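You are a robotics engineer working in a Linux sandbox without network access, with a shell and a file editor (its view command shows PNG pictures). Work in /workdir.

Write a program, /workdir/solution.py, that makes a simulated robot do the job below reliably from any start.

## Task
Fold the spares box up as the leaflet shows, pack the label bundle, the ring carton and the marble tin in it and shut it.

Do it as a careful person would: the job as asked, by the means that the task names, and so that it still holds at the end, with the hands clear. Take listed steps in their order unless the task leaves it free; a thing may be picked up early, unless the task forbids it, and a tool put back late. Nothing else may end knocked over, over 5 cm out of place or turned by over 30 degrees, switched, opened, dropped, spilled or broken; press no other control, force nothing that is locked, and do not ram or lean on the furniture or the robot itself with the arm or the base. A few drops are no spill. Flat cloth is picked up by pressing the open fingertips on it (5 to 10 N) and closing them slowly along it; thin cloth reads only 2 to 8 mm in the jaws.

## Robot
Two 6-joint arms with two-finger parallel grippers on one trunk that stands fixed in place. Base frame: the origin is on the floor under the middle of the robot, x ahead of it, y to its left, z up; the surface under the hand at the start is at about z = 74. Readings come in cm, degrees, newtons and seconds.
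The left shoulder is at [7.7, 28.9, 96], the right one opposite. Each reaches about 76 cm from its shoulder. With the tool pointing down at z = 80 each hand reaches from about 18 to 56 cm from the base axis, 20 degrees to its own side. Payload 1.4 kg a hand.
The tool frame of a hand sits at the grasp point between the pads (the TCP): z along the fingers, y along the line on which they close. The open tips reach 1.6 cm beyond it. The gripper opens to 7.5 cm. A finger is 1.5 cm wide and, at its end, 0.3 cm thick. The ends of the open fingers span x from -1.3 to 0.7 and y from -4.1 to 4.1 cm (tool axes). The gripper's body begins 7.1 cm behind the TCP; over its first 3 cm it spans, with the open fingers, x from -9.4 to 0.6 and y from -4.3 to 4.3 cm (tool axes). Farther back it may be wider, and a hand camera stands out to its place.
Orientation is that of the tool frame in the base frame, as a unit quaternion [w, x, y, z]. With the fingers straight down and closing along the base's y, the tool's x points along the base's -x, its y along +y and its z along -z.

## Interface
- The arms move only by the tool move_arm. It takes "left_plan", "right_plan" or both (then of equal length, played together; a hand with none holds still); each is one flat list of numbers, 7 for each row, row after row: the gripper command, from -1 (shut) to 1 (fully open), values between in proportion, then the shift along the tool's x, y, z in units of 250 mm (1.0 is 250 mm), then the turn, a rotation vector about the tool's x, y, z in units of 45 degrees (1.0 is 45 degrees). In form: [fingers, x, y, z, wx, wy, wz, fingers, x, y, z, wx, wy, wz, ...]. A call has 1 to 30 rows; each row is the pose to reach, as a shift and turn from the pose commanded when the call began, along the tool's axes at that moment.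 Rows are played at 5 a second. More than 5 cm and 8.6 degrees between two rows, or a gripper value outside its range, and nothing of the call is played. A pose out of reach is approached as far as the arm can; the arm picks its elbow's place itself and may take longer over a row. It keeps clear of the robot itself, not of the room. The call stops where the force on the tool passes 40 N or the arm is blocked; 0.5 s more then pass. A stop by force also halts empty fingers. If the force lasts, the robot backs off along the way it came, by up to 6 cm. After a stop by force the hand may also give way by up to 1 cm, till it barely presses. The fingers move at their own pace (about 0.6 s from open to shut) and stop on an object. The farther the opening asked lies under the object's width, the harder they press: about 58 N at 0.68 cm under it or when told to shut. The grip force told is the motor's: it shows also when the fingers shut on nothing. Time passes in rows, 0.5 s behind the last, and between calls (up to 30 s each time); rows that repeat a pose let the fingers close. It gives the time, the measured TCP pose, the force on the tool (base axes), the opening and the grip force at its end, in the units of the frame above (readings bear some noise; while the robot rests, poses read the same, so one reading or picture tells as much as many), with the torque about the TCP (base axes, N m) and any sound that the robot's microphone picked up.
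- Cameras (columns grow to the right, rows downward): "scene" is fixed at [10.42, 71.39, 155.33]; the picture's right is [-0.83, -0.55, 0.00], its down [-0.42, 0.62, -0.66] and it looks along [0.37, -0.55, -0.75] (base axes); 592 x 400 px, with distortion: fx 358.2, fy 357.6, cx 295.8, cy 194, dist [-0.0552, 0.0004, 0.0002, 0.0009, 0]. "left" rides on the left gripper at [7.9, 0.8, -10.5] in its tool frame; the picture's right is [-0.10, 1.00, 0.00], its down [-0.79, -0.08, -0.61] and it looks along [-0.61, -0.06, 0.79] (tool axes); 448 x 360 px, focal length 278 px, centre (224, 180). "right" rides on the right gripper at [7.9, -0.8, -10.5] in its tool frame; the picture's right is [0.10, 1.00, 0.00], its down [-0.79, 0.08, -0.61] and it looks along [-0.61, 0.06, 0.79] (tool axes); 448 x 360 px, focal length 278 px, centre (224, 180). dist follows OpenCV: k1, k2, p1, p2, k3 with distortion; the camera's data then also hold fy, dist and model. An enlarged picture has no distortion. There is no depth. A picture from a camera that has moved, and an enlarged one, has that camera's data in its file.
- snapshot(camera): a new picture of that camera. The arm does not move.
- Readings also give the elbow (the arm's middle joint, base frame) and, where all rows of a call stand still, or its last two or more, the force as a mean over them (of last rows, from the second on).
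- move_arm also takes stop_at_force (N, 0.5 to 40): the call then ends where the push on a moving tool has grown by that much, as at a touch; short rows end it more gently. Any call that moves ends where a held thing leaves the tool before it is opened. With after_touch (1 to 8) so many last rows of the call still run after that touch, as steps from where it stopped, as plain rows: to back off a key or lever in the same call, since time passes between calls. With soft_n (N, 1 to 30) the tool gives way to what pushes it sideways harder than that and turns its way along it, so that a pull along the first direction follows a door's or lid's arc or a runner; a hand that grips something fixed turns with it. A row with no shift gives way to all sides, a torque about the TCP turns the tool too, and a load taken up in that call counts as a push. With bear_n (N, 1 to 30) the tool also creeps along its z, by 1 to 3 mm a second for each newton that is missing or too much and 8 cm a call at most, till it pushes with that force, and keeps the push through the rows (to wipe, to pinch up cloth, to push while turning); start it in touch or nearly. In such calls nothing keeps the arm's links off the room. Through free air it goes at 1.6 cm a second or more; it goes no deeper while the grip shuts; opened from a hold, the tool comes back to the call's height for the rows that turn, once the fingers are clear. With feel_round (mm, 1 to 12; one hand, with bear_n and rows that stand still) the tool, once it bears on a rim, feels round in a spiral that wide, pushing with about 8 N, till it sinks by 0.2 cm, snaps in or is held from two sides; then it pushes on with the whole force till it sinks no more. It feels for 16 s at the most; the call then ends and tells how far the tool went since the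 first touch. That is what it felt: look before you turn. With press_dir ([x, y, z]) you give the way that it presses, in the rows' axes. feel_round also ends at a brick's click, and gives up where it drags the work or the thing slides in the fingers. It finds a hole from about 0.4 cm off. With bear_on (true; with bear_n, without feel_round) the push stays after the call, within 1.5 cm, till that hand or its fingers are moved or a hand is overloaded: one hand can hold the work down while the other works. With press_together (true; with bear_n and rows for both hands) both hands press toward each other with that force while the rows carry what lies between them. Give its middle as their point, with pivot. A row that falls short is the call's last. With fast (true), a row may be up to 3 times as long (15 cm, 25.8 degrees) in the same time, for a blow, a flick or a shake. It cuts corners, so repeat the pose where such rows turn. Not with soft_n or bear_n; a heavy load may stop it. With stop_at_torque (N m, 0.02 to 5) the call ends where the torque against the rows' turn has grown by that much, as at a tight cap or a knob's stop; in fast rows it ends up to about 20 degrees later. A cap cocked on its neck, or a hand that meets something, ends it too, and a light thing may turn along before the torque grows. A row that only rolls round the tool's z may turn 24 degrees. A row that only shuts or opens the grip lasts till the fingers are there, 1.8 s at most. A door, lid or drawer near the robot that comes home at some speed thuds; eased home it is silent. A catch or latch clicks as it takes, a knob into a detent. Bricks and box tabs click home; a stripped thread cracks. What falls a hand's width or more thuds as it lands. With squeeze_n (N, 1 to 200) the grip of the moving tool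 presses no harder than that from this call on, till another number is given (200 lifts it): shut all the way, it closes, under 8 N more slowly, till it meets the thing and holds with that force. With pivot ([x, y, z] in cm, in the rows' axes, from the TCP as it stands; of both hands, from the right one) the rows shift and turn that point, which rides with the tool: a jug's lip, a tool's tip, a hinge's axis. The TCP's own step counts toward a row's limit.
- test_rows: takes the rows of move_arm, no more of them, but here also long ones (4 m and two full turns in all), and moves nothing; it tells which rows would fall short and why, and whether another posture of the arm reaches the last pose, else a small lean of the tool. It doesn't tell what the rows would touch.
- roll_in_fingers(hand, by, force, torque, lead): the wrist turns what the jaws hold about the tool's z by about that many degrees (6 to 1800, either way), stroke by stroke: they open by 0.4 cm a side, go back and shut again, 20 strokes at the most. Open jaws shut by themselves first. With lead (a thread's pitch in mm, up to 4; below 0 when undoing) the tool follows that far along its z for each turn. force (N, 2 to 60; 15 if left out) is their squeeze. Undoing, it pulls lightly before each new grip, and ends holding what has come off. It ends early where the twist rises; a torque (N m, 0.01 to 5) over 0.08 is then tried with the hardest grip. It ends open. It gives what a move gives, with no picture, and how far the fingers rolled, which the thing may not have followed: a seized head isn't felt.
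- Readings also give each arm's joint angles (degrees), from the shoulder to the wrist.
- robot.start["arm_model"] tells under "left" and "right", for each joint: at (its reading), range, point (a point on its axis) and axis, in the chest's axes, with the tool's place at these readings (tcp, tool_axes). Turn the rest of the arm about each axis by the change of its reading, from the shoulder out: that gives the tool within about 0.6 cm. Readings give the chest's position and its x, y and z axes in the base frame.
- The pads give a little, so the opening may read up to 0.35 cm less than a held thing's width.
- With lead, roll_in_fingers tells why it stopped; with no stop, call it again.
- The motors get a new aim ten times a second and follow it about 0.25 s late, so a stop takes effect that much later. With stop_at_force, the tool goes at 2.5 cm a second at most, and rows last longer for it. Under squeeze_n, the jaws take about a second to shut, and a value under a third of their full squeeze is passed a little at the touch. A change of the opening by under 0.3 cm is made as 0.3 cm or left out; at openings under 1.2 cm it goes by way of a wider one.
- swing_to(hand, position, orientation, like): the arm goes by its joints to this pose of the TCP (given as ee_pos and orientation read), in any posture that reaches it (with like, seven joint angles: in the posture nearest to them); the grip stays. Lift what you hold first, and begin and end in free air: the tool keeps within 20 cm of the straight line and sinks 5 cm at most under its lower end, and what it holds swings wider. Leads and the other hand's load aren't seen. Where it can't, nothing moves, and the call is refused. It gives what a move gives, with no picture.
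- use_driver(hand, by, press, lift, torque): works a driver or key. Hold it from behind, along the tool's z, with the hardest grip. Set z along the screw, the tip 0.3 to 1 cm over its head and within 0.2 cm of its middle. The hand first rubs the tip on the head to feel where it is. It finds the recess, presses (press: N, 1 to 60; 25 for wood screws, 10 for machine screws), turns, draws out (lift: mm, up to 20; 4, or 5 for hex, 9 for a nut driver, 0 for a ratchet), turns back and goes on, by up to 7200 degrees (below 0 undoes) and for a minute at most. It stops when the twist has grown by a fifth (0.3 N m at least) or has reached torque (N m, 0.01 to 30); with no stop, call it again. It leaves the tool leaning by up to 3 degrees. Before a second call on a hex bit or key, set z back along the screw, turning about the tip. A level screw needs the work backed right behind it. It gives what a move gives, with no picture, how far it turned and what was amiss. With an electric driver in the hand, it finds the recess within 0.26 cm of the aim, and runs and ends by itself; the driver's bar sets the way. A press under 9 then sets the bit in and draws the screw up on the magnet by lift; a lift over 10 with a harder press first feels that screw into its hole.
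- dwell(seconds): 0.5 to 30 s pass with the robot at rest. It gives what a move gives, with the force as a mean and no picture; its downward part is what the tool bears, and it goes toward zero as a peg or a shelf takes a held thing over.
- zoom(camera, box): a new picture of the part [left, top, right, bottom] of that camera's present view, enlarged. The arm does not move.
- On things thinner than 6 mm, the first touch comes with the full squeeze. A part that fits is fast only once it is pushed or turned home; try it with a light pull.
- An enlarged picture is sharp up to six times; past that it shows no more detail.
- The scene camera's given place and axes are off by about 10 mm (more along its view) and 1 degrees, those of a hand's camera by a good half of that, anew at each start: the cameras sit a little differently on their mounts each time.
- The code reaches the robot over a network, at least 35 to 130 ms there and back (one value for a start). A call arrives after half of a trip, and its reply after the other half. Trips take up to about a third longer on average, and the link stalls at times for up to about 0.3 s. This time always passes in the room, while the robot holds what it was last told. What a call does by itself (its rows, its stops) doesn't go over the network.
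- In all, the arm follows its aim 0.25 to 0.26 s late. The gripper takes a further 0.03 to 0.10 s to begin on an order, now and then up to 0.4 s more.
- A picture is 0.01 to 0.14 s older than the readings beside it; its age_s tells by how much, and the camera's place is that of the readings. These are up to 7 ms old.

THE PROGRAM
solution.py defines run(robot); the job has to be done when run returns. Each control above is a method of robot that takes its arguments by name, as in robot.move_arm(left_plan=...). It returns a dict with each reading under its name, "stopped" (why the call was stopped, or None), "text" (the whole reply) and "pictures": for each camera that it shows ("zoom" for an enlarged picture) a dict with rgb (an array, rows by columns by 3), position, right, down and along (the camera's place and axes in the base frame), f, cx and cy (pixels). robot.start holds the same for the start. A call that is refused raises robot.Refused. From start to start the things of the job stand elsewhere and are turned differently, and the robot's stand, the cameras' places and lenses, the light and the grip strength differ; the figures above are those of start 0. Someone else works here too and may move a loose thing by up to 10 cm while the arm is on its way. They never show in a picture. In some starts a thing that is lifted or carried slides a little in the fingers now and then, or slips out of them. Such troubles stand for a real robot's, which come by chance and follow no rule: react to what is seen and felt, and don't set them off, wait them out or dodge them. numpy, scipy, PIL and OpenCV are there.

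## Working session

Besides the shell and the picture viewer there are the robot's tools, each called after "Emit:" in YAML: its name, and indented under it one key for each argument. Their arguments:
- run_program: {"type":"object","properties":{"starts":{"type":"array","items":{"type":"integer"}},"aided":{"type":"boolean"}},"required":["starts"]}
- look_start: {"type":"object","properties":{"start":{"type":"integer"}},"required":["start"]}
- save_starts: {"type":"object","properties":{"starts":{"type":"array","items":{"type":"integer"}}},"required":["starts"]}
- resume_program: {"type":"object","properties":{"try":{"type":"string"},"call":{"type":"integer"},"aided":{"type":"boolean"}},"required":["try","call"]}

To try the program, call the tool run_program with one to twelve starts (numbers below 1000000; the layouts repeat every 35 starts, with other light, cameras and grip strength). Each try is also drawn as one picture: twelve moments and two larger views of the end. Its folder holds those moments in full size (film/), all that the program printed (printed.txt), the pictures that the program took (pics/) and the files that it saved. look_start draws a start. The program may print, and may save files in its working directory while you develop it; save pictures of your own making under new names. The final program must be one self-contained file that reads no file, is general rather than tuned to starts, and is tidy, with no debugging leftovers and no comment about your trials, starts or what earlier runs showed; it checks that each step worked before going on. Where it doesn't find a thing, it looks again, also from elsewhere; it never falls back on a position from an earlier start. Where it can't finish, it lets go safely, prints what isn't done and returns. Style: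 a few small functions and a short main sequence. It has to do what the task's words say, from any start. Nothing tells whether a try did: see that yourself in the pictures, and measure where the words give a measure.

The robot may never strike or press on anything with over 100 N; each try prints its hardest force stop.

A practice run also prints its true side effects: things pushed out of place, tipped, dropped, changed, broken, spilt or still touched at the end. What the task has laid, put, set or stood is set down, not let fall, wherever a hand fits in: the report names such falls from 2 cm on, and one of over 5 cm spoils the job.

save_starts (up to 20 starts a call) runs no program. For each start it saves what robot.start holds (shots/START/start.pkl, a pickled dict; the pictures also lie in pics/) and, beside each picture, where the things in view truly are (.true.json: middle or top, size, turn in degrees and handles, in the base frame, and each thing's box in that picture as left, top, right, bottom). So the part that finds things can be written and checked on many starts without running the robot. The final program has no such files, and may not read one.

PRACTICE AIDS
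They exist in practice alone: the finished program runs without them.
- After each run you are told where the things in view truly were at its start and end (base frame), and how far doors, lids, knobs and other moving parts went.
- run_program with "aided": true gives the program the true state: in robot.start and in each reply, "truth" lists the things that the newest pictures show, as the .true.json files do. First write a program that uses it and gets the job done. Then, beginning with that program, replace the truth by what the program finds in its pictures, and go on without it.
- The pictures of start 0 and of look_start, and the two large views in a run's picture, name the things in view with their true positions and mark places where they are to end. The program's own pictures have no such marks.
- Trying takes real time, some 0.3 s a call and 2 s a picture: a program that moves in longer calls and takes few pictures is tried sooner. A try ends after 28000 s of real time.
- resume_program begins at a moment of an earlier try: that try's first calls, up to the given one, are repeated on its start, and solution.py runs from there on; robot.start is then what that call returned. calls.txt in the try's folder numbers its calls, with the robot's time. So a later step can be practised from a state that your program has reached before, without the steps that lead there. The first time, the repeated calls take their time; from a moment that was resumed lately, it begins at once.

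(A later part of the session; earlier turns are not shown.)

```bash
cd /workdir; cat parts/4_cal.py parts/8_job.py parts/6_lid.py
```

```text
# ---------------------------------------------------------------- finding the blank and gauging the arms

FINGERTIPS = np.array([[0.55, -3.97, 1.4], [0.55, 3.97, 1.4]])
PARKED = {"left": (31, 39, 91), "right": (31, -34, 91)}
GAUGE_VIEWS = {
    "left": [(50, 22, 81, 165, 30, -100), (33, 32, 81, 140, 35, 110), (31, 35, 84, 100, 25, -40), (31, 7, 84, 85, 30, -70),
             (32, -2, 84, 125, 25, 40), (30, 15, 81, 200, 35, -140), (35, 18, 81, 245, 25, 60), (44, 35, 87, 270, 15, 110)],
    "right": [(49, -16, 88, 245, 25, 100), (42, 1, 82, 295, 25, 130), (30, -5, 80, 320, 35, 110), (29, -8, 83, 275, 25, 70),
              (36, -13, 83, 225, 25, 60), (34, 2, 82, 240, 30, 0), (40, 14, 80, 220, 30, 100), (31, 9, 85, 155, 10, 40)],
}


def park(bench, *arms):
    """Take the hands up and then back to their own sides."""
    routes = {}
    for arm in arms:
        tool, place = arm.goal.tool, np.array(PARKED[arm.side])
        routes[arm] = [way(np.r_[tool(0, 0, TIP)[:2], max(tool.t[2], 86)], tool.R, arm.goal.width),
                       way(place, pointing(bearing(place - SHOULDER[arm.side]) + 180), step=3)]
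    bench.move_both(routes)


def sight(bench, arm, picture, sweep):
    """Where the picture of the flat blank puts the arm's camera in the box frame, and how firmly; None if unclear."""
    rough, frames = aim_camera(picture, bench.box.inv @ arm.camera, sweep), folded({})
    x, information, matched = fit_edges(picture, lambda x: (nudged(rough, x), frames), [2] * 3 + [4] * 3, (14, 8, 5, 3, 3))
    if len(matched) < 60:
        return None
    doubt = np.linalg.inv(information + 1e-3 * np.eye(6)) + np.diag([0.08] * 3 + [0.15] * 3) ** 2
    return arm.joints, nudged(rough, x), np.linalg.cholesky(np.linalg.inv(doubt)).T


def solve_flaws(bench, arm, sights, pictures, box_spread):
    """Fit the arm's flaws and the box's place to these sights; gives the number of sights that agree."""
    tips = fingertip_pixels(pictures) if len(pictures) > 5 else None
    spread = np.r_[FLAW_SPREAD, box_spread * np.array([1, 1, 2])]

    def box_at(x):
        return on_table(*(bench.box.t[:2] + x[16:18]), bench.box.yaw + x[18])

    def misses(x):
        mount, parts = nudged(arm.mount, x[6:12]), []
        for joints, seen, weight in sights:
            camera = box_at(x).inv @ true_tool(arm.side, joints, x) @ mount
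            parts.append(weight @ np.r_[camera.t - seen.t, turned(camera.R @ seen.R.T)])
        if tips is not None:
            parts.append(1.5 * (pixels(pictures[0], mount.inv(FINGERTIPS)) - tips).ravel())
        return np.concatenate(parts + [x / spread])

    x = np.r_[arm.flaws, 0, 0, 0]
    for loss in ("soft_l1", "cauchy"):
        x = least_squares(misses, x, loss=loss, f_scale=1.5, x_scale=spread, ftol=1e-3).x
    agreeing = np.sum(np.abs(misses(x)[:6 * len(sights)]).reshape(-1, 6).max(1) < 8)
    arm.flaws, bench.box = x[:16], box_at(x)
    arm.goal = arm.goal._replace(tool=arm.tool)
    return agreeing


def gauge(bench, arm, box_spread):
    """Look at the flat blank from many sides to learn where the hand truly is."""
    sights, pictures = [], []
    for view in GAUGE_VIEWS[arm.side]:
        bench.move(arm, way(np.array(view[:3]), pointing(*view[3:])))
        pictures.append(bench.look(arm))
        seen = sight(bench, arm, pictures[-1], 10 if len(sights) < 3 else 5)
        if seen:
            sights.append(seen)
            agreeing = solve_flaws(bench, arm, sights, pictures, box_spread)
    if len(sights) < 5 or agreeing < 5:
        raise Stuck(f"the {arm.side} hand's camera doesn't make out the blank")


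def reaching(arm, point, roll=None, toward=None, least=0, margin=22):
    """An orientation with the least lean at which the arm reaches the point in comfort."""
    outward = bearing(point - SHOULDER[arm.side])
    for lean in range(least, 50, 3):
        R = pointing(outward + 180 if roll is None else roll, lean, outward if toward is None else toward)
        if joints_for(arm.side, Frame(t=-arm.flaws[12:15]) @ way(point, R).tool)[2] > LOWEST[2] + margin:
            break
    return R


def view_blank(bench, arm, box_spread=2.5):
    """Look down on the flat blank; tells whether it lies about where expected."""
    point = bench.box(-3, 9, 17) if arm.side == "left" else bench.box(-3, -15, 15)
    point[0] = max(point[0], 31)
    bench.move(arm, way(point, reaching(arm, point, margin=35), step=3))
    picture = bench.look(arm)
    seen = sight(bench, arm, picture, 10)
    return seen is not None and solve_flaws(bench, arm, [seen], [picture], box_spread) == 1


def find_blank(bench):
    pictures = bench.robot.start["pictures"]
    for attempt in range(3):
        guesses = [search_blank(picture, stated_camera(picture)) for picture in pictures.values()]
        for bench.box, score in sorted(guesses, key=lambda guess: -guess[1]):
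            if score > 0.3 and abs(bench.box.yaw) < 70 and view_blank(bench, bench.left):
                return
        bench.move(bench.left, way(np.array([34 + 5 * attempt, 26 - 12 * attempt, 96]), pointing(180)))
        pictures = {camera: bench.picture(camera) for camera in ("scene", "left")}
    raise Stuck("the box's blank wasn't found")


def slide(bench, spots, target, press=7):
    """Slide the card to a new place under the shut fingers, which press on spots of it (box frame)."""
    places = [bench.box.toward(target, share) for share in np.linspace(0, 1, 6)]

    def at(arm, box, height, push=(0, 0, 0), step=1.0):
        return way(box(*spots[arm], height), reaching(arm, box(*spots[arm], 4)), 0, 0, push, step)

    bench.move_both({arm: [at(arm, places[0], 8, step=3), at(arm, places[0], 2, step=2), at(arm, places[0], 0, -4 * UP, 0.7)]
                     for arm in spots})
    routes = {}
    for arm, spot in spots.items():
        level, shift = arm.tip()[2] - TABLE, target(*spot, 0) - bench.box(*spot, 0)
        push = press * (0.6 * shift / max(np.linalg.norm(shift), 1.0) - UP)
        routes[arm] = [at(arm, places[0], level, -press * UP)] + [at(arm, box, level, push) for box in places + places[-1:] * 2]
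    bench.move_both(routes, in_step=True)
    bench.move_both({arm: [Way(arm.tool, 0, -2 * UP, 1), Way(Frame(t=8 * UP) @ arm.tool, 0, np.zeros(3), 2)] for arm in spots})
    bench.box = target


def lay_out(bench, target):
    """Bring the flat blank to where both hands can work on it."""
    for attempt in range(4):
        if np.linalg.norm((bench.box.t - target.t) * (1, 0.5, 0)) < 0.8 and abs(bench.box.yaw - target.yaw) < 2.5:
            return
        if attempt == 0:
            park(bench, bench.left)
            view_blank(bench, bench.right, 0.1)
        slide(bench, {arm: (np.clip(1.2 * (32 - bench.box(0, y, 0)[0]), 0, 7.5), y)
                      for arm, y in ((bench.left, 18), (bench.right, -16.3))}, target)
        park(bench, bench.right)
        if not view_blank(bench, bench.left):
            raise Stuck("the blank was lost from sight")


# ---------------------------------------------------------------- the job

def achieve(bench, what, done, step, y=18, tries=4):
    """Repeat a step, with a look at the box after each time, till it is seen to be done."""
    for attempt in range(tries):
        if done():
            return
        try:
            step()
        except Stuck as why:
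            print(f"Trying again to {what}: {why}")
            bench.recover()
            let_go(bench, bench.left, bench.right, height=12)
        survey(bench, y)
    if not done():
        raise Stuck(f"couldn't {what}")


def crease(bench, name, fold, least, end, y=18):
    """Fold a panel so far that it stays at the angle least or more; each time a little farther."""
    def step():
        nonlocal end
        rest = bench.angles.get(name, 0)
        end = min(end + (least + 3 - rest) * 1.5 * (rest > least - 20), 178)
        bench.angles[name] = rest
        fold(end)

    achieve(bench, f"fold the {name if isinstance(name, str) else name[0]}", lambda: bench.angles.get(name, 0) >= least, step, y)


def line_up(bench, y, x=37.5, yaw=0):
    """Slide the box to where the next step needs it, unless it lies there."""
    target = on_table(x, y, yaw)

    def step():
        slide(bench, {bench.left: (0, 24), bench.right: (0, 0 if bench.angles.get("front", 0) > 5 else -12)}, target)
        let_go(bench, bench.left, bench.right)

    achieve(bench, "slide the box into place", lambda: np.linalg.norm((bench.box.t - target.t) * (1, 0.5, 0)) < 1.3
            and abs(bench.box.yaw - yaw) < 4, step, 18 if y > 10 else 27)


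def fold_sides(bench):
    for s in (-1, 1):
        line_up(bench, 15)
        crease(bench, ("side", s), lambda end: fold_side(bench, s, end), 80, 161 + 2 * s)
    line_up(bench, 15)


def fold_ears(bench):
    for s in (-1, 1):
        crease(bench, ("ear", s, 1), lambda end: fold_back_ear(bench, s, end), 84, 166)
    for s in (-1, 1):
        crease(bench, ("ear", s, -1), lambda end: fold_front_ear(bench, s, end), 78, 158)


def fold_front(bench):
    achieve(bench, "raise the front wall", lambda: bench.angles.get("front", 0) > 15, lambda: raise_front(bench))
    achieve(bench, "crease the front wall's rim", lambda: bench.angles.get("top", 0) > 30, lambda: crease_front(bench), tries=2)
    achieve(bench, "roll the inner wall in", lambda: bench.angles.get("top", 0) + bench.angles.get("inner", 0) > 165, lambda: roll_front(bench))
    if not latch_front(bench):
        raise Stuck("the front wall's tabs didn't click home")
    survey(bench)


def fold_lid(bench):
    for s in (-1, 1):
        line_up(bench, 3, 37.2)
        achieve(bench, "loosen a wing", lambda: bench.angles.get(("wing", s), 0) > 8, lambda: loosen_wing(bench, s), 33)
        crease(bench, ("wing", s), lambda end: fold_lid_panel(bench, ("wing", s), end), 87, 174, 33)
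    crease(bench, "flap", lambda end: fold_lid_panel(bench, "flap", end), 42, 98, 33)
    achieve(bench, "raise the lid", lambda: bench.angles.get("back", 0) > 22, lambda: raise_lid(bench), 33)
# ---------------------------------------------------------------- the lid

def loosen_wing(bench, s):
    """Hold a wing flat and tip the box up about its crease, so that the wing's edge stays off the table afterwards."""
    hinge, right = hinge_frame(bench, ("wing", s), 0), bench.right

    def at(angle, width=0, rise=0.0, step=1.2):
        box = hinge @ Frame(turn((0, -angle, 0))) @ hinge.inv @ bench.box
        return way(box(1 - 3 * s, -7.55, 2.8 + rise), box.R @ pointing(180, 13 + 19 * s), width, step=step)

    come_in(bench, right, at(0, 4, 6, 2.5), at(0, 4))
    hold_down(bench, bench.left, (s * 11.4 + 0.5, 22), 180 - 90 * s, 14, 0)
    bench.move(right, *[at(0)] * 5, squeeze_n=200)
    bench.move(right, *map(at, (8, 16, 24, 32, 40, 44, 44, 44, 36, 28, 22)))
    let_go(bench, bench.left, height=12)
    bench.move(right, *map(at, (15, 8, 3, 0)))
    let_go(bench, right, height=9)


def fold_lid_panel(bench, name, end):
    """Fold a wing or the flap right over onto the lid, so that it springs back to a little past square."""
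    holding, along, *working = {
        ("wing", -1): (((1, 19.5), 190, 15, 0, 38, 80, (-3, 1)), 23, -90, 5.2, 10),
        ("wing", 1): (((-4, 17.5), 350, 16, 0, 15, 65, (3, 1)), -19.7, 90, 4.5, 9),
        "flap": (((-3, 19.5), 150, 16, 0, 35, 80, (0, 4)), -3, -90, 4.2, 10)}[name]
    lever = Lever(bench, bench.left, name, along, 4.45, *working)
    bench.move(bench.left, lever.at(-3, 13, step=3, width=3))
    hold_down(bench, bench.right, *holding)
    lever.loosen().fold(end)
    let_go(bench, bench.left, bench.right, height=11)


def on_lid(angle, length):
    """A place (inward, up from the back wall's hinge) on the lid when it has swung by this angle; the wall goes first."""
    return (0, CARD / 2) + 5.29 * slope(min(angle, 90)) + length * slope(angle)


def behind_lid(bench, angle, force=2.0, shift=(0, 0), step=1.2):
    """The waypoint at which the shut fingers hold the lid at this angle from outside."""
    hinge, stand_off = hinge_frame(bench, "back", 0), np.interp(angle, (20, 60, 90, 170), (3.0, 1.2, 0.3, CARD / 2))
    u, z = on_lid(angle, np.interp(angle, (20, 55, 90), (13.2, 12.2, 9.0))) - np.interp(angle, (135, 150), (0, 1.5)) * slope(angle) - stand_off * slope(angle + 90) + shift
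    forward, up = force * slope(angle + 90)
    R = hinge.R @ pointing(-90, np.interp(angle, (60, 100, 150), (45, 32, 38)))
    return way(hinge(u, 0, z), R, 0, 0, hinge.R @ (forward, 0, up), step)


def on_flap(bench, angle, width=0.0, reach=2.3, step=1.2):
    """The waypoint at which the fingers pinch the folded flap when the lid has swung by this angle."""
    hinge, flap = hinge_frame(bench, "back", 0), angle + bench.angles["flap"]
    u, z = on_lid(angle, 14.73) + reach * slope(flap)
    return way(hinge(u, 0, z), hinge.R @ pointing(-90, 90 - flap), width, step=step)


def raise_lid(bench):
    """Lift the lid by its flap, then stand it and the back wall up from behind, and let them spring back."""
    left, start = bench.left, max(bench.angles.get("back", 0) + bench.angles.get("lid", 0), 0)
    bench.move(left, on_flap(bench, start, 3.2, 9, 3))
    hold_down(bench, bench.right, (3, -1), 270, 16, 0, 28, 90, (0, 2))
    if start < 10:
        bench.move(left, on_flap(bench, start, 3.2))
        bench.move(left, *[on_flap(bench, start)] * 5, squeeze_n=30)
        bench.move(left, *[on_flap(bench, angle) for angle in (12, 24, 36, 48, 48, 36, 26, 20)])
        bench.move(left, *[on_flap(bench, 20, 3.5)] * 3, on_flap(bench, 20, 3.5, 7.5))
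    bench.move(left, behind_lid(bench, 13, 0, (-8, 9), 2.5), behind_lid(bench, 13, 0, (-6, 0.5), 2), behind_lid(bench, 13, 0),
               *[behind_lid(bench, angle) for angle in (*range(20, 91, 10), 90)])
    bench.move(left, *[behind_lid(bench, angle, 0) for angle in (75, 60, 45)], behind_lid(bench, 45, 0, (-9, -1), 2), look_down(bench, left, 33))
    let_go(bench, bench.right)


def astride(bench, angle, flap, force=0.0, gap=0.0, shift=(0, 0), step=0.8):
    """The waypoint at which the right hand has one finger on the lid and the other on its flap, at these angles."""
    hinge, inward = hinge_frame(bench, "back", 0), slope(angle + flap + 90)
    tip = on_lid(angle, 14.73) + 3.0 * slope(angle + flap) - (CARD / 2 + gap) * inward + shift
    span = on_lid(angle, np.interp(flap, (55, 105), (12.5, 10.8))) - CARD / 2 * slope(angle + 90) + shift - tip
    R = hinge.R @ turn((0, bearing(span * (-1, 1)), 0)) @ pointing(-90, 20, 90)
    forward, up = -force * slope(angle) - (0, 1.5 * (shift == (0, 0)))
    return way(hinge(tip[0], 0, tip[1]), R, np.linalg.norm(span), -1, hinge.R @ (forward, 0, up), step)


def backing(bench, force, shift=(0, 0), step=0.8):
    """The waypoint at which the left hand's shut fingers hold the back wall upright."""
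    hinge = hinge_frame(bench, "back", 0)
    return way(hinge(shift[0] - 0.45, 0, 4.2 + shift[1]), hinge.R @ pointing(-90, 38), 0, 0, hinge.R @ (force, 0, -0.5 * force), step)


def pressing(bench, angle, force, step=0.8):
    hinge, (u, z) = hinge_frame(bench, "back", 0), on_lid(angle, 12.3) + (0, CARD / 2)
    return way(hinge(u, 0, z), hinge.R @ turn((0, 5, 0)) @ pointing(-90, 20, 90), 5.5, 1, -force * UP, step)


def shut_lid(bench):
    left, right = bench.left, bench.right
    hold_down(bench, right, (10.5, -3.2, 5.45), 180, 10, 0, 43, 90)
    bench.move(left, behind_lid(bench, 40, 0, (-5, 5), 3), behind_lid(bench, 40, 0, (-3, 0), 2), *[behind_lid(bench, angle) for angle in range(40, 101, 10)])
    bench.move(left, *[behind_lid(bench, angle) for angle in (110, 120, 130, 138)])
    here = right.tool
    bench.move(right, Way(here, 0, np.zeros(3), 0.5), Way(Frame(t=bench.box.R @ (1, -3, 3)) @ here, 0, np.zeros(3), 1),
               Way(Frame(t=bench.box.R @ (0, -10, 8)) @ here, 0, np.zeros(3), 2))
    bench.move(left, *[behind_lid(bench, angle) for angle in (146, 152)])
    bench.move(right, astride(bench, 150, 50, 0, 1, (6, 1.5), 2), astride(bench, 150, 50, 0, 1, (1, 1.5), 1.5), astride(bench, 156, 50, 0, 0.3))
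    bench.move(left, behind_lid(bench, 152, 0, (-1, 1.5)), backing(bench, 0, (-3, 4), 1.5), backing(bench, 0, (-3, 0.5), 1.5), backing(bench, 1))
    for angle, flap, force in ((156, 65, 2), (156, 80, 4), (157, 92, 5.5), (159, 104, 7), (163, 104, 7), (167, 102, 6)):
        bench.move_both({left: [backing(bench, force + 1)] * 2, right: [astride(bench, angle, flap, force)] * 2}, in_step=True)
    bench.move_both({left: [backing(bench, 3)] * 2, right: [astride(bench, 167, 90, 0, 0.5), pressing(bench, 168, 2)]}, in_step=True)
    for angle, force in ((173, 4), (178, 6), (181, 8), (182, 12)):
        bench.move_both({left: [backing(bench, 3)] * 2, right: [pressing(bench, angle, force)] * 2}, in_step=True)
    bench.move_both({left: [backing(bench, 0), backing(bench, 0, (-2, 0))], right: [pressing(bench, 182, 8)] * 2}, in_step=True)
    bench.move(right, pressing(bench, 180, 0), pressing(bench, 172, 0))
    let_go(bench, left, right, height=14)
```

```bash
cd /workdir; cat parts/5_fold.py
```

```text
# ---------------------------------------------------------------- folding

def hinge_frame(bench, name, along):
    """A frame on the table under a flat panel's hinge: x away from the panel, y along the hinge."""
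    panel = PANELS[name]
    axis = np.array([*panel.axis, 0.0])
    return bench.box @ Frame(np.column_stack([np.cross(axis, UP), axis, UP]), (*panel.hinge, 0) + along * axis)


def aside(bench, arm, goal):
    """A waypoint like goal, but on the arm's own side of the box, out of the other hand's way."""
    x, y, z = goal.tool.t
    y = max(y, bench.box.t[1] + 14) if arm.side == "left" else min(y, bench.box.t[1] - 17)
    place = np.array([np.clip(x, 30, 44), y, max(z, TABLE + 11)])
    swing = bearing(place - SHOULDER[arm.side]) - bearing(goal.tool.t - SHOULDER[arm.side])
    return Way(Frame(turn(swing * UP) @ goal.tool.R, place), goal.width, np.zeros(3), 3)


def come_in(bench, arm, *route, **options):
    bench.move(arm, aside(bench, arm, route[0]), *route, **options)


def let_go(bench, *arms, height=7.5):
    """Ease the hands' push, take them straight up to a height over the table, and then aside."""
    routes = {}
    for arm in arms:
        bench.release(arm)
        here, goal = arm.tool, arm.goal
        above = Way(Frame(t=max(0, TABLE + height - arm.tip()[2]) * UP) @ here, goal.width, np.zeros(3), 1.5)
        routes[arm] = [*[Way(here, goal.width, goal.push * share, 1) for share in (0.6, 0.3, 0)], above, aside(bench, arm, above)]
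    bench.move_both(routes, in_step=True)


def hold_down(bench, arm, spot, roll, force, width=5.0, lean=0, toward=None, brace=(0, 0)):
    """Press the card to the table at a spot (box frame) with the fingertips, and stay so."""
    point, roll = bench.box((*spot, CARD)[:3]), bench.box.yaw + roll
    R = reaching(arm, point, roll, roll + 180 if toward is None else bench.box.yaw + toward, lean)
    come_in(bench, arm, way(point + 9 * UP, R, width), way(point + 2 * UP, R, width), way(point, R, width, push=-3 * UP, step=0.7),
            *[way(point, R, width, push=bench.box.R @ (*brace, -force) * share) for share in (0.5, 0.75, 1, 1)])


class Lever:
    """The rear finger of an open hand at work on a panel, placed by its distance from the hinge and its height."""

    def __init__(self, bench, arm, name, along, length, roll, effort, grip, lean=8):
        self.bench, self.arm, self.hinge, self.flat = bench, arm, hinge_frame(bench, name, along), bench.angles.get(name, 0) < 9
        self.length, self.roll, self.effort, self.grip, self.lean, self.finger = length, roll, effort, grip, lean, -np.sign(roll)

    def at(self, u, z, forward=0, up=0, step=1.0, width=OPEN, lean=0):
        R = self.hinge.R @ pointing(self.roll, self.lean + lean)
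        return way(self.hinge(u, 0, z), R, width, self.finger, self.hinge.R @ (forward, 0, up), step)

    def tip(self):
        return self.hinge.inv(self.arm.tip(self.finger))[::2]

    def move(self, *route):
        self.bench.move(self.arm, *route)

    def meet_edge(self):
        """Set the fingertip on the table and bring its pad hard against the panel's edge."""
        at, length = self.at, self.length
        self.move(at(-1.1 - length, 1.3), *[at(-1.1 - length, 0, 0, -3, 0.5)] * 2)
        u, z = self.tip()
        floor, press = (z, -2) if z > -0.6 else (-0.9, 0)
        for forward in (6, 8, 9):
            self.move(*[at(u + 0.5, floor, forward * share, press) for share in (0.5, 1, 1)])
            u = self.tip()[0]
            if u > -0.7 - length:
                break
        self.move(*[at(u, floor - 0.3, self.grip * share, 1.5 * press) for share in (0.6, 0.9, 0.9)])

    def pry(self, end):
        """Lift the flat panel to the angle end by the friction of the pad on its edge; gives the height to which it held."""
        at, length, grip, lift, angle = self.at, self.length, self.grip, 0.6 * self.effort, 0
        self.meet_edge()
        u, z = self.tip()
        shift = u + length

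        def on_edge(angle):
            c, s, up = np.cos(np.radians(angle)), np.sin(np.radians(angle)), np.interp(angle, (0, 2, 12), (-1.5, 1, lift))
            return at(shift - length * c, z + length * s, grip * c + up * s, up * c - 0.7 * grip * s)

        for stage in np.split(end * np.linspace(0, 1, 24) ** 1.3, (13, 19)):
            self.move(*map(on_edge, stage))
            u, rise = self.tip() - (0, z)
            if np.hypot(min(u - shift, 0), rise) < length - 1.1 or u - shift > 1.5 - length * np.cos(np.radians(stage[-1])):
                self.move(at(u - 1, 4.5))
                break
            angle = np.degrees(np.arcsin(np.clip(rise / length, 0, 0.9)))
            shift, lift = u + length * np.cos(np.radians(angle)), lift + np.clip(0.15 * (stage[-1] - angle), -1, 1)
        self.hinge = self.hinge @ Frame(t=(np.clip(shift - 0.3, -1.5, 1.5), 0, 0))
        self.move(at(-1.2 - length, 0.6 * self.tip()[1]))
        return length * np.sin(np.radians(angle))

    def behind(self, angle, force, step=0.8):
        """The waypoint at which the finger, from behind the panel, holds it at this angle."""
        c, s, late = np.cos(np.radians(angle)), np.sin(np.radians(angle)), np.clip((angle - 45) / 40, 0, 1)
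        edge = np.array([-self.length * c, max(self.length * s - 1.3, 0.1)])
        face = (self.length - 1.1) * np.array([-c, s]) + (-0.15 * s, CARD / 2 - 0.15 * c)
        along = np.interp(angle, (25, 60, 85, 120, 160), (5, 0, 0, -0.4 * force, 0))
        return self.at(*(edge + late * (face - edge)), force * s + along * c, force * c - along * s / 2, step,
                       np.interp(angle, (45, 85, 140, 170), (OPEN, 3, 3, 2)), np.interp(angle, (85, 160), (0, 14)))

    def angle(self):
        u, z = self.tip()
        return np.degrees(np.arctan2(z - CARD / 2, -u))

    def loosen(self, end=42):
        """Pry the panel up, if it is still flat, till its edge stays off the table."""
        if not self.flat:
            come_in(self.bench, self.arm, self.at(-0.9 - self.length, 9, step=2.5), self.at(-0.9 - self.length, 2, step=1.5))
            return self
        come_in(self.bench, self.arm, self.at(2 - self.length, 8, step=2.5, width=3), self.at(1 - self.length, 3.5, step=2, width=5))
        if not any(self.pry(end) > 2.2 for attempt in range(3)):
            raise Stuck("the finger slips off the card's edge")
        return self

    def fold(self, end):
        """Fold the loosened panel to the angle end, hold it there, and let it spring back."""
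        force, done = self.effort, min(88, end - 15)
        angles = [angle for angle in (6, 9, 12, 15, 19, 24, 30, 37, 45, 52, 60, 67, 74, 81) if angle < done]
        self.move(self.at(-0.9 - self.length, 0.1), *[self.behind(angle, force * min(1, angle / 60)) for angle in (*angles, done, done)])
        for attempt in range(8):
            lag = done - self.angle()
            force, goal = min(force + np.clip(0.2 * lag, -2, 2), 11), min(end, done + np.clip(32 - 1.5 * lag, 0, 30))
            self.move(*[self.behind(angle, force) for angle in (*np.linspace(done, goal, 4)[1:], goal)])
            if done == end:
                break
            done = goal
        self.bench.wait(1)
        self.move(*[self.behind(end * (0.55 + 0.45 * share), 0.5 * force * share, 1.2) for share in np.linspace(1, 0, 6)])


def fold_side(bench, s, end):
    if s < 0:
        hold_down(bench, bench.left, (6, 2.5), 260, 18, 0, 32, 255, (-5, 0))
        Lever(bench, bench.right, ("side", s), -4.5, 5.3, -90, 5.3, 10.5).loosen().fold(end)
    else:
        hold_down(bench, bench.right, (-4.5, 1), 275, 18, 0, 30, 50, (3, 0))
        Lever(bench, bench.left, ("side", s), -3, 5.3, 90, 5.3, 10.5).loosen().fold(end)
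    let_go(bench, bench.left, bench.right)


def ear_ways(s, e, angle):
    """The directions (box frame) along an ear at this angle, and in which it swings on."""
    c, n = np.cos(np.radians(angle)), np.sin(np.radians(angle))
    return np.array([-s * n, e * c, 0]), np.array([-s * c, -e * n, 0])


def fold_back_ear(bench, s, end):
    """Sweep a back ear round with the outer fingertip, pushing low so that its side stays upright."""
    def at(angle, rise=0.0, gap=0.0, step=0.8):
        along, ahead = ear_ways(s, 1, angle)
        lean, z, width = (np.interp(angle, (0, 50, 120), values) for values in ((3, 6, 20), (1.3, 1.4, 1.8), (5.5, 3.5, 3)))
        R = pointing(268, lean, bearing(ahead))
        point = (s * 10.15, 7.57, z + rise) + 4.3 * along - (CARD / 2 + gap) * ahead - R @ (0.6, -0.25 * s * (angle > 90), 0)
        return way(bench.box(point), bench.box.R @ R, width, -s, 1.5 * bench.box.R @ ahead * (gap == 0), step)

    hold_down(bench, bench.right, (2, -16), 180, 10)
    swing_ear(bench, bench.left, at, end)


FINGER = np.array([(x, y, -h) for h, back, thick in ((0, -0.7, 0.25), (1.5, -2.3, 0.5)) for x in (0.6, back) for y in (0, thick)])


def fold_front_ear(bench, s, end):
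    """Sweep a front ear round with the inner finger and pinch it toward its side, which the back ear props up."""
    R = reaching(bench.right, bench.box(s * 9, -4, 4), bench.box.yaw + 270, bench.box.yaw + (65 if s > 0 else 90), 10, 15)
    offsets = FINGER * (1, s, 1) @ R.T @ bench.box.R

    def at(angle, rise=0.0, gap=0.0, step=0.8):
        along, ahead = ear_ways(s, -1, angle)
        reach = np.interp(angle, (0, 90, 140), (5.0, 4.2, 4.2))
        point = (s * 10.15, -7.57, 3.5 + 0.7 * rise) + reach * along - (np.max(offsets @ ahead) + CARD / 2 + gap) * ahead
        width = np.clip(10.15 - s * point[0] + np.interp(angle, (80, 125), (2.2, CARD / 2)), 2.0, OPEN)
        return way(bench.box(point), R, width, s, 2 * bench.box.R @ ahead * (gap == 0 and angle < 110), step)

    hold_down(bench, bench.left, (-2, 15), 190, 10)
    swing_ear(bench, bench.right, at, end)


def swing_ear(bench, arm, at, end):
    """Take an ear well past square, as it springs back, along the waypoints that at gives for its angles."""
    come_in(bench, arm, at(0, 6.5, 2, 2.5), at(0, gap=2, step=1.5), *map(at, range(0, 46, 15)))
    bench.move(arm, *map(at, (60, 75, 90, 90)))
    bench.move(arm, *map(at, np.linspace(102, end, 5)), at(end), at(end))
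    bench.wait(1)
    bench.move(arm, *[at(angle, gap=0.1, step=1.2) for angle in np.linspace(end, 70, 5)], at(70, 6.5, 0.3, 1.5))
    let_go(bench, bench.left, bench.right, height=9)


def slope(angle):
    """The direction (inward, up) of a panel that is folded by this angle."""
    return np.array([-np.cos(np.radians(angle)), np.sin(np.radians(angle))])


class Front:
    """The right hand at work on the front wall and its rolled rim; places are (inward, up) from the wall's hinge."""

    def __init__(self, bench, arm):
        self.bench, self.arm, self.hinge = bench, arm, hinge_frame(bench, "front", 2)

    def at(self, place, lean, width, finger=0, push=(0, 0), step=0.8):
        R = self.hinge.R @ turn((0, -lean, 0)) @ pointing(90, 12, -90)
        return way(self.hinge(place[0], 0, place[1]), R, width, finger, self.hinge.R @ (push[0], 0, push[1]), step)

    def move(self, *route, **options):
        self.bench.move(self.arm, *route, **options)

    @staticmethod
    def on_inner(front, top, inner, length):
        return (0, CARD / 2) + 5.33 * slope(front) + 0.69 * slope(front + top) + length * slope(front + top + inner)

    def raise_wall(self):
        """Push the loosened wall up with the back of a finger."""
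        def behind(angle, force):
            return self.at(8.3 * slope(angle), np.interp(angle, (40, 80), (40, 25)), 0, 0, force * slope(min(angle + 120, 200)))

        self.move(self.at((-13.5, 5), 40, 0, step=2), *[self.at((-12.5, 0.9), 40, 0)] * 2, self.at((-9.5, 1), 40, 0),
                  *[behind(angle, 3) for angle in (*range(10, 95, 7), 94)])
        self.move(*[behind(angle, 0) for angle in (85, 72, 60, 50)], self.at((-9, 9), 25, 0, step=2))

    def crease_rim(self):
        """Pinch the inner wall and twist it while pressing down, so that the rim's creases give and not the one below."""
        def holding(front, top, inner, share=0.0, width=0, length=2.7, step=0.8):
            return self.at(self.on_inner(front, top, inner, length), 90 - front - top - inner, width, 0, share * np.array([-3, -13]), step)

        come_in(self.bench, self.arm, self.at((-6, 13), 8, 6, step=2), self.at((-5.1, 6.8), 8, 6))
        self.move(*[self.at((-5.1, 6.8), 8, 0)] * 5, squeeze_n=35)
        self.move(holding(25, 38, 15, 0.4), holding(5, 42, 30, 0.9), holding(0, 43, 35, 1))
        for inner in (55, 70, 85):
            self.move(*[holding(0, 43, angle, 1) for angle in (inner - 10, inner, inner)])
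        self.move(holding(0, 35, 55, 0.7), holding(30, 28, 42))
        self.move(*[holding(30, 28, 42, 0, 4)] * 3, holding(30, 28, 42, 0, 4, 7.5, 1.5))

    def wall_angle(self):
        u, z = self.hinge.inv(self.arm.tip(-1))[::2]
        return np.degrees(np.arctan2(z - CARD / 2, -u - 0.15))

    def stand_wall(self):
        """Push the wall upright with the outer finger, while the inner one passes over the inner wall."""
        def standing(front, lean, width, force):
            return self.at((0, CARD / 2) + 4.3 * slope(front) - 0.15 * slope(front + 90), lean, width, -1, force * slope(front + 90))

        force = 6.0
        come_in(self.bench, self.arm, self.at((-8, 9), 30, OPEN, -1, step=2), self.at((-6.5, 3), 35, OPEN, -1, step=1.5), standing(20, 35, OPEN, 0))
        self.move(*[standing(front, lean, OPEN, force * front / 88) for front, lean in ((35, 35), (50, 38), (65, 44), (78, 50), (88, 50), (88, 50))])
        for attempt in range(3):
            if self.wall_angle() < 86:
                force += min(0.3 * (90 - self.wall_angle()), 2.5)
                self.move(*[standing(88, 50, OPEN, force)] * 3)
        self.move(*[standing(88, 50, width, force) for width in (6.8, 6.1, 6.1)])
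        return force

    def roll(self):
        """Take the inner wall down over the ears with the inner finger, while the outer one keeps the wall upright."""
        def rolling(total, force, forward=0):
            inner = max(total - 180, 8)
            tip = self.on_inner(88, total - 88 - inner, inner, 3.8) - 0.15 * slope(total + 90)
            height = np.interp(total, (180, 215, 245, 270), (3.8, 2.5, 1.8, 1.5))
            span = tip - (-0.4, height)
            return self.at(tip, bearing(span), np.linalg.norm(span), 1, force * slope(np.interp(total, (230, 270), (270, 300))) + (forward * need, 0))

        need = self.stand_wall()
        for stage in (((150, 0, 0.8), (160, 1.5, 0.5), (170, 3, 0.25)), ((180, 5, 0), (184, 6, 0)), ((175, 2, 0.35), (168, 1.5, 0.35)),
                      ((180, 5, 0), (190, 8, 0), (197, 8, 0)), ((205, 8, 0), (215, 8, 0)), ((225, 7, 0), (235, 6, 0)), ((247, 5, 0), (260, 3, 0))):
            self.move(*[rolling(*step) for step in (*stage, stage[-1])])
            if self.arm.width > self.arm.goal.width + 0.8:
                raise Stuck("the inner wall has caught on something")

    def square_up(self):
        """Squeeze the two walls together, which squares the rim and brings the tabs over their slots."""
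        for lean in (0, -4, -5):
            self.move(*[self.at((0.35, 1.0), lean, 0)] * 6, squeeze_n=200)
        self.move(*[self.at((0.35, 1.0), 0, 4)] * 4, self.at((0.35, 8), 0, 4))


def hold_floor(bench):
    hold_down(bench, bench.left, (-2.5, 1.5), 230, 18, 0, 25, 285, (0, -3))


def raise_front(bench):
    hold_floor(bench)
    if bench.angles.get("top", 0) < 14:
        Lever(bench, bench.right, "front", 2, 11.2, 90, 3.4, 13).loosen()
    Front(bench, bench.right).raise_wall()
    let_go(bench, bench.left, bench.right, height=11)


def crease_front(bench):
    park(bench, bench.right)
    Front(bench, bench.left).crease_rim()
    let_go(bench, bench.left, height=11)


def roll_front(bench):
    hold_floor(bench)
    front = Front(bench, bench.right)
    front.roll()
    front.square_up()
    let_go(bench, bench.left, bench.right, height=9)


def latch_front(bench):
    """Press on the front wall's rim; tells whether both tabs were heard to click home."""
    rim, R = bench.box(0, -7.4, 5.7), bench.box.R @ pointing(90)
    park(bench, bench.right)
    come_in(bench, bench.left, way(rim + 3 * UP, R, 5), way(rim + 0.8 * UP, R, 5, step=0.7))
    heard = bench.move(bench.left, *[way(rim, R, 5, push=-force * UP) for force in np.repeat((5, 10, 16, 24, 32), 3)])
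    let_go(bench, bench.left, height=10)
    return heard.count("click") >= 2
```

```bash
cd /workdir; cat dev.py; cat t23.py t24.py t25.py; cat runs/098_start0/solution.py; cat brief.sh last.sh
```

```text
import sys,pickle,numpy as np,cv2,traceback,time
import core; from core import *
np.set_printoptions(precision=2,suppress=True,linewidth=200)
_log=open('log.txt','w')
def log(*a): print(*a,file=_log,flush=True)
def fm(v): return ','.join('%.1f'%x for x in v)
class D: truth={}; verbose=True; last=None; n0=0
def short(n): return ''.join(w[0] for w in n.split())+('d' if n=='lid' else '')
def tru(r):
    T={t['name'].replace('spares box ',''):t for t in r.get('truth',[])}
    if T: D.now=T; D.truth.update(T)
def angs():
    x=D.now.get('spares box'); s=f"[{fm(x['centre'][:2])} {x['yaw']:g}{' T%g'%x['tilt'] if x['tilt'] else ''}] " if x else ''
    ch=[]
    for n,t in D.now.items():
        if 'now' in t and abs(t['now']-D.shown.get(n,0))>0.9: ch.append(short(n)+'=%.0f'%t['now']); D.shown[n]=t['now']
    if s==D.shown.get(0): s=''
    elif s: D.shown[0]=s
    return s+' '.join(ch)
D.shown={}; D.now={}
_take=Bench.take; _mb=Bench.move_both; _pic=Bench.picture; _wait=Bench.wait
def ideal(a):
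    j=joints_for(a.side,a.goal.tool); return j-bent(j,a.flaws)
def take(b,r):
    tru(r); D.last=r; _take(b,r)
    for l in r['text'].split('\n'):
        if any(w in l.lower() for w in ('click','thud','sound','crack','heard')): log('SOUND',l[:150])
    if MOCK:
        for a in (b.left,b.right): a.joints=ideal(a)
    return r
def caller():
    f=sys._getframe(2)
    while f.f_code.co_name=='move': f=f.f_back
    return f.f_code.co_name[:9]
def mb(b,routes,**k):
    try: told=_mb(b,routes,**k)
    except Stuck as e: log('STUCK',str(e)[:200],[l[-110:] for l in D.last['text'].split('\n') if 'short' in l]); why(b,routes); raise
    if D.verbose and b.box is not None and caller() not in ('survey','park'):
        log(D.n0+b.robot._n,caller(),*[f"{a.side[0]} {fm(b.box.inv(a.tip()))} e{fm(b.box.R.T@(a.tip()-a.goal.tool(0,0,TIP)))} F{','.join('%.0f'%v for v in b.box.R.T@a.force)} w{a.width:.1f}" for a in routes],angs())
    return told
D.rows={}; _plan=Arm.plan
def plan(a,rows): D.rows[a.side]=rows; return _plan(a,rows)
Arm.plan=plan
def why(b,routes):
    import re,coll; m=re.search(r'\(row (\d+): the arm would meet',D.last['text'])
    if not m: return
    P={a.side:(D.rows[a.side][int(m.group(1))-1] if a in routes else D.rows[a.side][-1])[0] for a in (b.left,b.right)}
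    log('model gap',coll.dist(*[coll.parts(h,P[h].t,P[h].R,7.5) for h in P]),*[h[0]+' '+fm(P[h].t)+' j'+fm(joints_for(h,P[h])) for h in P])
def pic(b,c):
    r=b.robot.snapshot(camera=c); tru(r); p=r['pictures'][c]
    D.pics.append(dict(cam=c,pic=p,camera=getattr(b,c).camera if c!='scene' else None,box=b.box,angles=dict(b.angles),truth=dict(D.now),n=D.n0+b.robot._n,hands={a.side:(a.tool,a.width) for a in (b.left,b.right)}))
    x=angs()
    if x and D.verbose: log('  pic',x)
    return p
def wait(b,s):
    r=_wait(b,s)
    if D.verbose: log('wait',angs())
    return r
D.pics=[]
Bench.take=take; Bench.move_both=mb; Bench.picture=pic; Bench.wait=wait
def see(b,tag='',c=(0,0,3),r=20):
    p=D.scene; Y=stated_camera(p).inv(b.box(*c)); u,v=pixels(p,Y); w=p['f']*r/Y[2]
    x=b.robot.zoom(camera='scene',box=[int(max(0,u-w)),int(max(0,v-w*.67)),int(min(592,u+w)),int(min(400,v+w*.67))]); tru(x)
    if not MOCK: D.pics.append(dict(cam='zoom',pic=x['pictures']['zoom'],box=b.box,angles=dict(b.angles),truth=dict(D.truth),n=D.n0+b.robot._n,hands={a.side:(a.tool,a.width) for a in (b.left,b.right)}))
    log('see',tag,angs())
def state(tag=''): log(tag,{short(n):round(t['now']) for n,t in D.truth.items() if abs(t.get('now',0))>.9})
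def save(b,tag):
    r=b.robot; b.robot=None; n=D.n0+r._n; pickle.dump((b,D.scene,n,D.truth),open(f'ck_{tag}.pkl','wb')); b.robot=r; log('CK',tag,n)
def load(robot,path,call=None):
    b,D.scene,n,D.truth=pickle.load(open('/workdir/'+path,'rb')); b.robot=robot; b.stopped=False; D.n0=(call or n)-robot._n; b.take(robot.start); return b
def fresh(robot):
    D.scene=robot.start['pictures']['scene']; tru(robot.start); D.n0=-robot._n; return Bench(robot)
def truebox(b):
    t=D.truth['spares box']; return on_table(*t['centre'][:2],t['yaw'])
def guard(f):
    def run(robot):
        try: f(robot)
        except Exception: log(*[f'{f.name}:{f.lineno}' for f in traceback.extract_tb(sys.exc_info()[2])][1:],repr(sys.exc_info()[1])[:200])
        pickle.dump(D.pics,open('pics.pkl','wb'))
    return run
def mockup(b):
    import os
    b.box=on_table(float(os.environ.get('XC',37.5)),float(os.environ.get('YC',15)),0); park(b,b.left,b.right)
    if not os.environ.get('FF'): core.STIFFNESS[:]=1e9
MOCK=sys.argv[0].endswith('mock.py')

NAMES={'front wall':'front','wall top':'top','inner wall':'inner','back wall':'back','lid':'lid'}
def tname(n):
    w=n.split(); sg=-1 if 'left' in w else 1
    if 'side' in w: return ('side',sg)
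    if 'ear' in w: return ('ear',sg,-1 if 'front' in w else 1)
    if 'wing' in w: return ('wing',sg)
    if 'flap' in w: return 'flap'
    return NAMES.get(n)
def tangles(T=None): return {tname(n):t['now'] for n,t in (T or D.truth).items() if 'now' in t and tname(n)}
def cheat(b,tag=''):
    if MOCK: return
    see(b,tag)
    if not hasattr(b,'off'): b.off=b.box@truebox(b).inv; log('off',fm(b.box.t-truebox(b).t),b.box.yaw-truebox(b).yaw)
    b.box=b.off@truebox(b); b.angles=tangles()

def measure_cheat(b,pics):
    if MOCK: return
    for p in D.pics[-len(pics):]: p['survey']=True
    v=D.verbose; D.verbose=False; x=b.robot.zoom(camera='scene',box=[0,0,592,400]) if False else None
    if not hasattr(b,'off'): b.off=b.box@truebox(b).inv; log('off',fm(b.box.t-truebox(b).t),b.box.yaw-truebox(b).yaw)
    b.box=b.off@truebox(b); b.angles=tangles(); D.now=dict(D.truth); D.verbose=v
    for p,q in zip(D.pics[-len(pics):],pics): p['true']=(b.box,dict(b.angles)); p['pic']=q
    D.shown=dict(D.seen); log(D.n0+b.robot._n,'survey',angs()); D.seen=dict(D.shown)
D.seen={}

def auto(robot,pattern):
    import glob
    def gap(p):
        b=pickle.load(open(p,'rb'))[0]
        return sum(np.abs(a.joints-joints_for(a.side,pose_in(robot.start,a.side))).sum() for a in (b.left,b.right))
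    ps=sorted(glob.glob('/workdir/runs/'+pattern)); p=min(ps,key=gap); log('loaded',p[14:],'%.2f'%gap(p))
    b=load(robot,p[9:]); D.now=dict(D.truth); angs(); D.seen=dict(D.shown); return b
import sys,pickle,glob,numpy as np,cv2; sys.path.insert(0,'/workdir')
from core import *
# collect survey pairs
out=[]
for d in sorted(glob.glob('runs/09[89]*')+glob.glob('runs/1*')):
    try: P=pickle.load(open(d+'/pics.pkl','rb'))
    except Exception as e: continue
    S=[p for p in P if 'true' in p]; i=0; prev=None
    groups={}
    for p in S: groups.setdefault(id(p['true'][0]),[]).append(p)
    for g in groups.values():
        t=g[-1]['truth'].get('spares box',{})
        out.append(dict(run=d[5:],n=g[-1]['n'],pics=[p['pic'] for p in g],true=g[0]['true'],prior=(g[0]['box'],g[0]['angles']),tilt=t.get('tilt',0)))
pickle.dump(out,open('my/surveys.pkl','wb'))
import collections; print(len(out),collections.Counter(o['run'] for o in out))
import sys,pickle,numpy as np,cv2; sys.path.insert(0,'/workdir')
from core import *
S=pickle.load(open('my/surveys.pkl','rb'))
def draw(p,box,angles,col=(255,0,255),im=None):
    im=p['rgb'][...,::-1].copy() if im is None else im
    fr=folded(angles); cam=box.inv@p['camera']
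    X=place_points(fr,EDGE_PANEL,EDGE_POINT); vis=card_depth(fr,cam.t,X,-0.1)>0.993
    for u,v in pixels(p,cam.inv(X[vis])):
        if abs(u)<1e4 and abs(v)<1e4: cv2.circle(im,(int(u+.5),int(v+.5)),0,col,-1)
    return im
if __name__=='__main__':
    ims=[]
    for i in map(int,sys.argv[1:]):
        s=S[i]
        for p in s['pics']:
            im=draw(p,*s['true'])[:280]; cv2.putText(im,str(i),(3,14),0,.5,(0,255,0)); ims.append(im)
    while len(ims)%4: ims.append(0*ims[0])
    cv2.imwrite('my/a.png',np.vstack([np.hstack(ims[k:k+4]) for k in range(0,len(ims),4)]))
import sys,pickle,time,numpy as np,cv2; sys.path.insert(0,'/workdir')
from core import *; from t24 import draw
from multiprocessing import Pool
cv2.setNumThreads(1)
S=pickle.load(open('my/surveys.pkl','rb'))
def nm(k): return k if isinstance(k,str) else k[0][0]+''.join('-+'[v>0] for v in k[1:])
class B: pass
def one(i):
    s=S[i]; (tb,ta),(pb,pa)=s['true'],s['prior']
    if s['tilt'] or np.linalg.norm(tb.t-pb.t)>4: return None
    ch=[k for k in ta if abs(ta[k]-pa.get(k,0))>13]
    if len(ch)>3 or len([k for k in ch if k[0]=='wing'])>1: pa=dict(ta); ch=[]
    ex={}
    for k in ch:
        if k[0]=='side': ex.update({k:84,('ear',k[1],1):0,('ear',k[1],-1):0})
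        elif k[0]=='ear': ex[k]=87
        elif k[0]=='wing': ex[k]=18 if pa.get(k,0)<8 else 95
        elif k=='flap': ex[k]=55 if pa.get('back',0)<20 else 86
        elif k in('back','lid'): ex.update({'back':33,'lid':0} if pa.get('back',0)<20 else {'back':88,'lid':93})
        else: ex.update({'front':36,'top':25,'inner':0} if pa.get('front',0)<15 else {'front':21,'top':58,'inner':6} if pa.get('top',0)<36 else {'front':90,'top':88,'inner':92})
    b=B(); b.box=pb; b.angles=dict(pa); b.locked=set(k for k in ta if k in('front','top','inner') or k[0]=='side' or k[0]=='ear' and k[2]<0) if pa.get('inner',0)>85 and pa.get('top',0)>80 else set()
    t=time.time(); f=measure_box(b,s['pics'],ex); t=time.time()-t
    e=tb.inv(b.box.t)[:2]; ye=b.box.yaw-tb.yaw
    d={k:b.angles.get(k,0)-ta[k] for k in ta}
    return i,e,ye,d,ex,t,f
if __name__=='__main__':
    ids=list(map(int,sys.argv[1:])) or range(len(S))
    R=[r for r in Pool(2).map(one,ids,1) if r]; ims=[]
    for i,e,ye,d,ex,t,f in R:
        bad=' '.join('%s%s %.0f(%+.0f)'%('*'*(k in ex),nm(k),S[i]['true'][1][k],v) for k,v in d.items() if abs(v)>4.5)
        if bad or np.linalg.norm(e)>.55 or abs(ye)>1.6 or len(ids)<9: print(i,S[i]['run'],'%.1f %.1f %.1f'%(*e,ye),bad)
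        if len(ids)<9:
            for v in f.views:
                im=draw(dict(v.picture,camera=v.camera),f.box,f.angles)[:280]; cv2.putText(im,str(i),(3,14),0,.5,(0,255,0)); ims.append(im)
    print(len(R),'time %.1f'%np.mean([r[5] for r in R]),'pos rms',np.sqrt(np.mean([np.r_[r[1],r[2]]**2 for r in R],0)).round(2))
    print(*['%s %+.1f/%.1f'%(nm(k),np.median(v),np.median(np.abs(v-np.median(v)))*1.5) for k in R[0][3] if len(v:=np.array([r[3][k] for r in R if k in r[4] and k in r[3]]))>1],sep=' | ')
    if ims:
        while len(ims)%4: ims.append(0*ims[0])
        cv2.imwrite('my/a.png',np.vstack([np.hstack(ims[k:k+4]) for k in range(0,len(ims),4)]))
import sys; sys.path.insert(0,'/workdir')
from dev import *
core.measure_box=measure_cheat
def an(): return D.now.get('left side',{}).get('now',-1)
def trial(L,grip):
    L.grip=grip; at,length=L.at,L.length
    L.meet_edge(); u,z=L.tip(); shift=u+length
    def e(angle):
        c, s, up = np.cos(np.radians(angle)), np.sin(np.radians(angle)), np.interp(angle, (0, 2, 12), (-1.5, 1, 2.7))
        return at(shift - length * c, z + length * s, grip * c + up * s, up * c - 0.7 * grip * s)
    a0=0; out=[]
    for top in range(8,40,3):
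        L.move(*map(e,np.linspace(a0,top,2))); a0=top; out.append('%s(%.0f)'%(an(),(L.hinge.R.T@L.arm.force)[0]))
        if L.tip()[0]>shift-length+1.7 or an()>15.5: break
    log('NOTE grip',grip,'u %.1f z %.1f'%(u,z),*out)
    if an()>5: L.move(e(a0*.5),e(2),at(-6.3,0))
    else: L.move(at(L.tip()[0]-1,4.5))
    L.move(at(-6.5,3)); return float(out[-1].split('(')[0])>15
def probe(b):
    hold_down(b, b.left, (6, 0), 260, 18, 0, 28, 255, (-3, 0))
    L=Lever(b, b.right, ("side", -1), -4.5, 5.3, -90, 5.3, 10.5)
    come_in(b, L.arm, L.at(2 - L.length, 8, step=2.5, width=3), L.at(1 - L.length, 3.5, step=2, width=5))
    for g in (5,7,9):
        if trial(L,g): break
    let_go(b,b.left,b.right); survey(b)
_pry=Lever.pry
def pry(L,e): h=_pry(L,e); log('NOTE pry %.1f'%h); return h
Lever.pry=pry
@guard
def run(robot):
    b=fresh(robot); D.verbose=False
    find_blank(b); log('found',fm(b.box.t),b.box.yaw,angs())
    lay_out(b,on_table(37.5,15,0)); log('laid',fm(b.box.t),b.box.yaw,angs())
    park(b,b.right); gauge(b,b.left,2.5); park(b,b.left); gauge(b,b.right,.01); park(b,b.right)
    survey(b); save(b,'cal'); line_up(b,15); probe(b); D.verbose=True
    fold_sides(b); save(b,'sides')
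    fold_ears(b); save(b,'ears')
    fold_front(b); save(b,'front')
    line_up(b,3,37.2); save(b,'shifted'); state()
# brief.sh N: key lines of the last N runs
for d in $(ls -d /workdir/runs/* | tail -${1:-1}); do echo "== $d"; grep -E "survey [^lr]|STUCK|SOUND|CK|Stuck|Error|found|laid|off|^ \{|NOTE" $d/log.txt | cut -c1-${2:-170}; cat $d/printed.txt | cut -c1-150; done
d=$(ls -d /workdir/runs/* | tail -1); cat $d/log.txt
if [ -n "$1" ]; then python3 /workdir/mont.py $1 $2 $(ls $d/pics/*.png | grep -v '/000_' | tail -n ${3:-12}); fi
```

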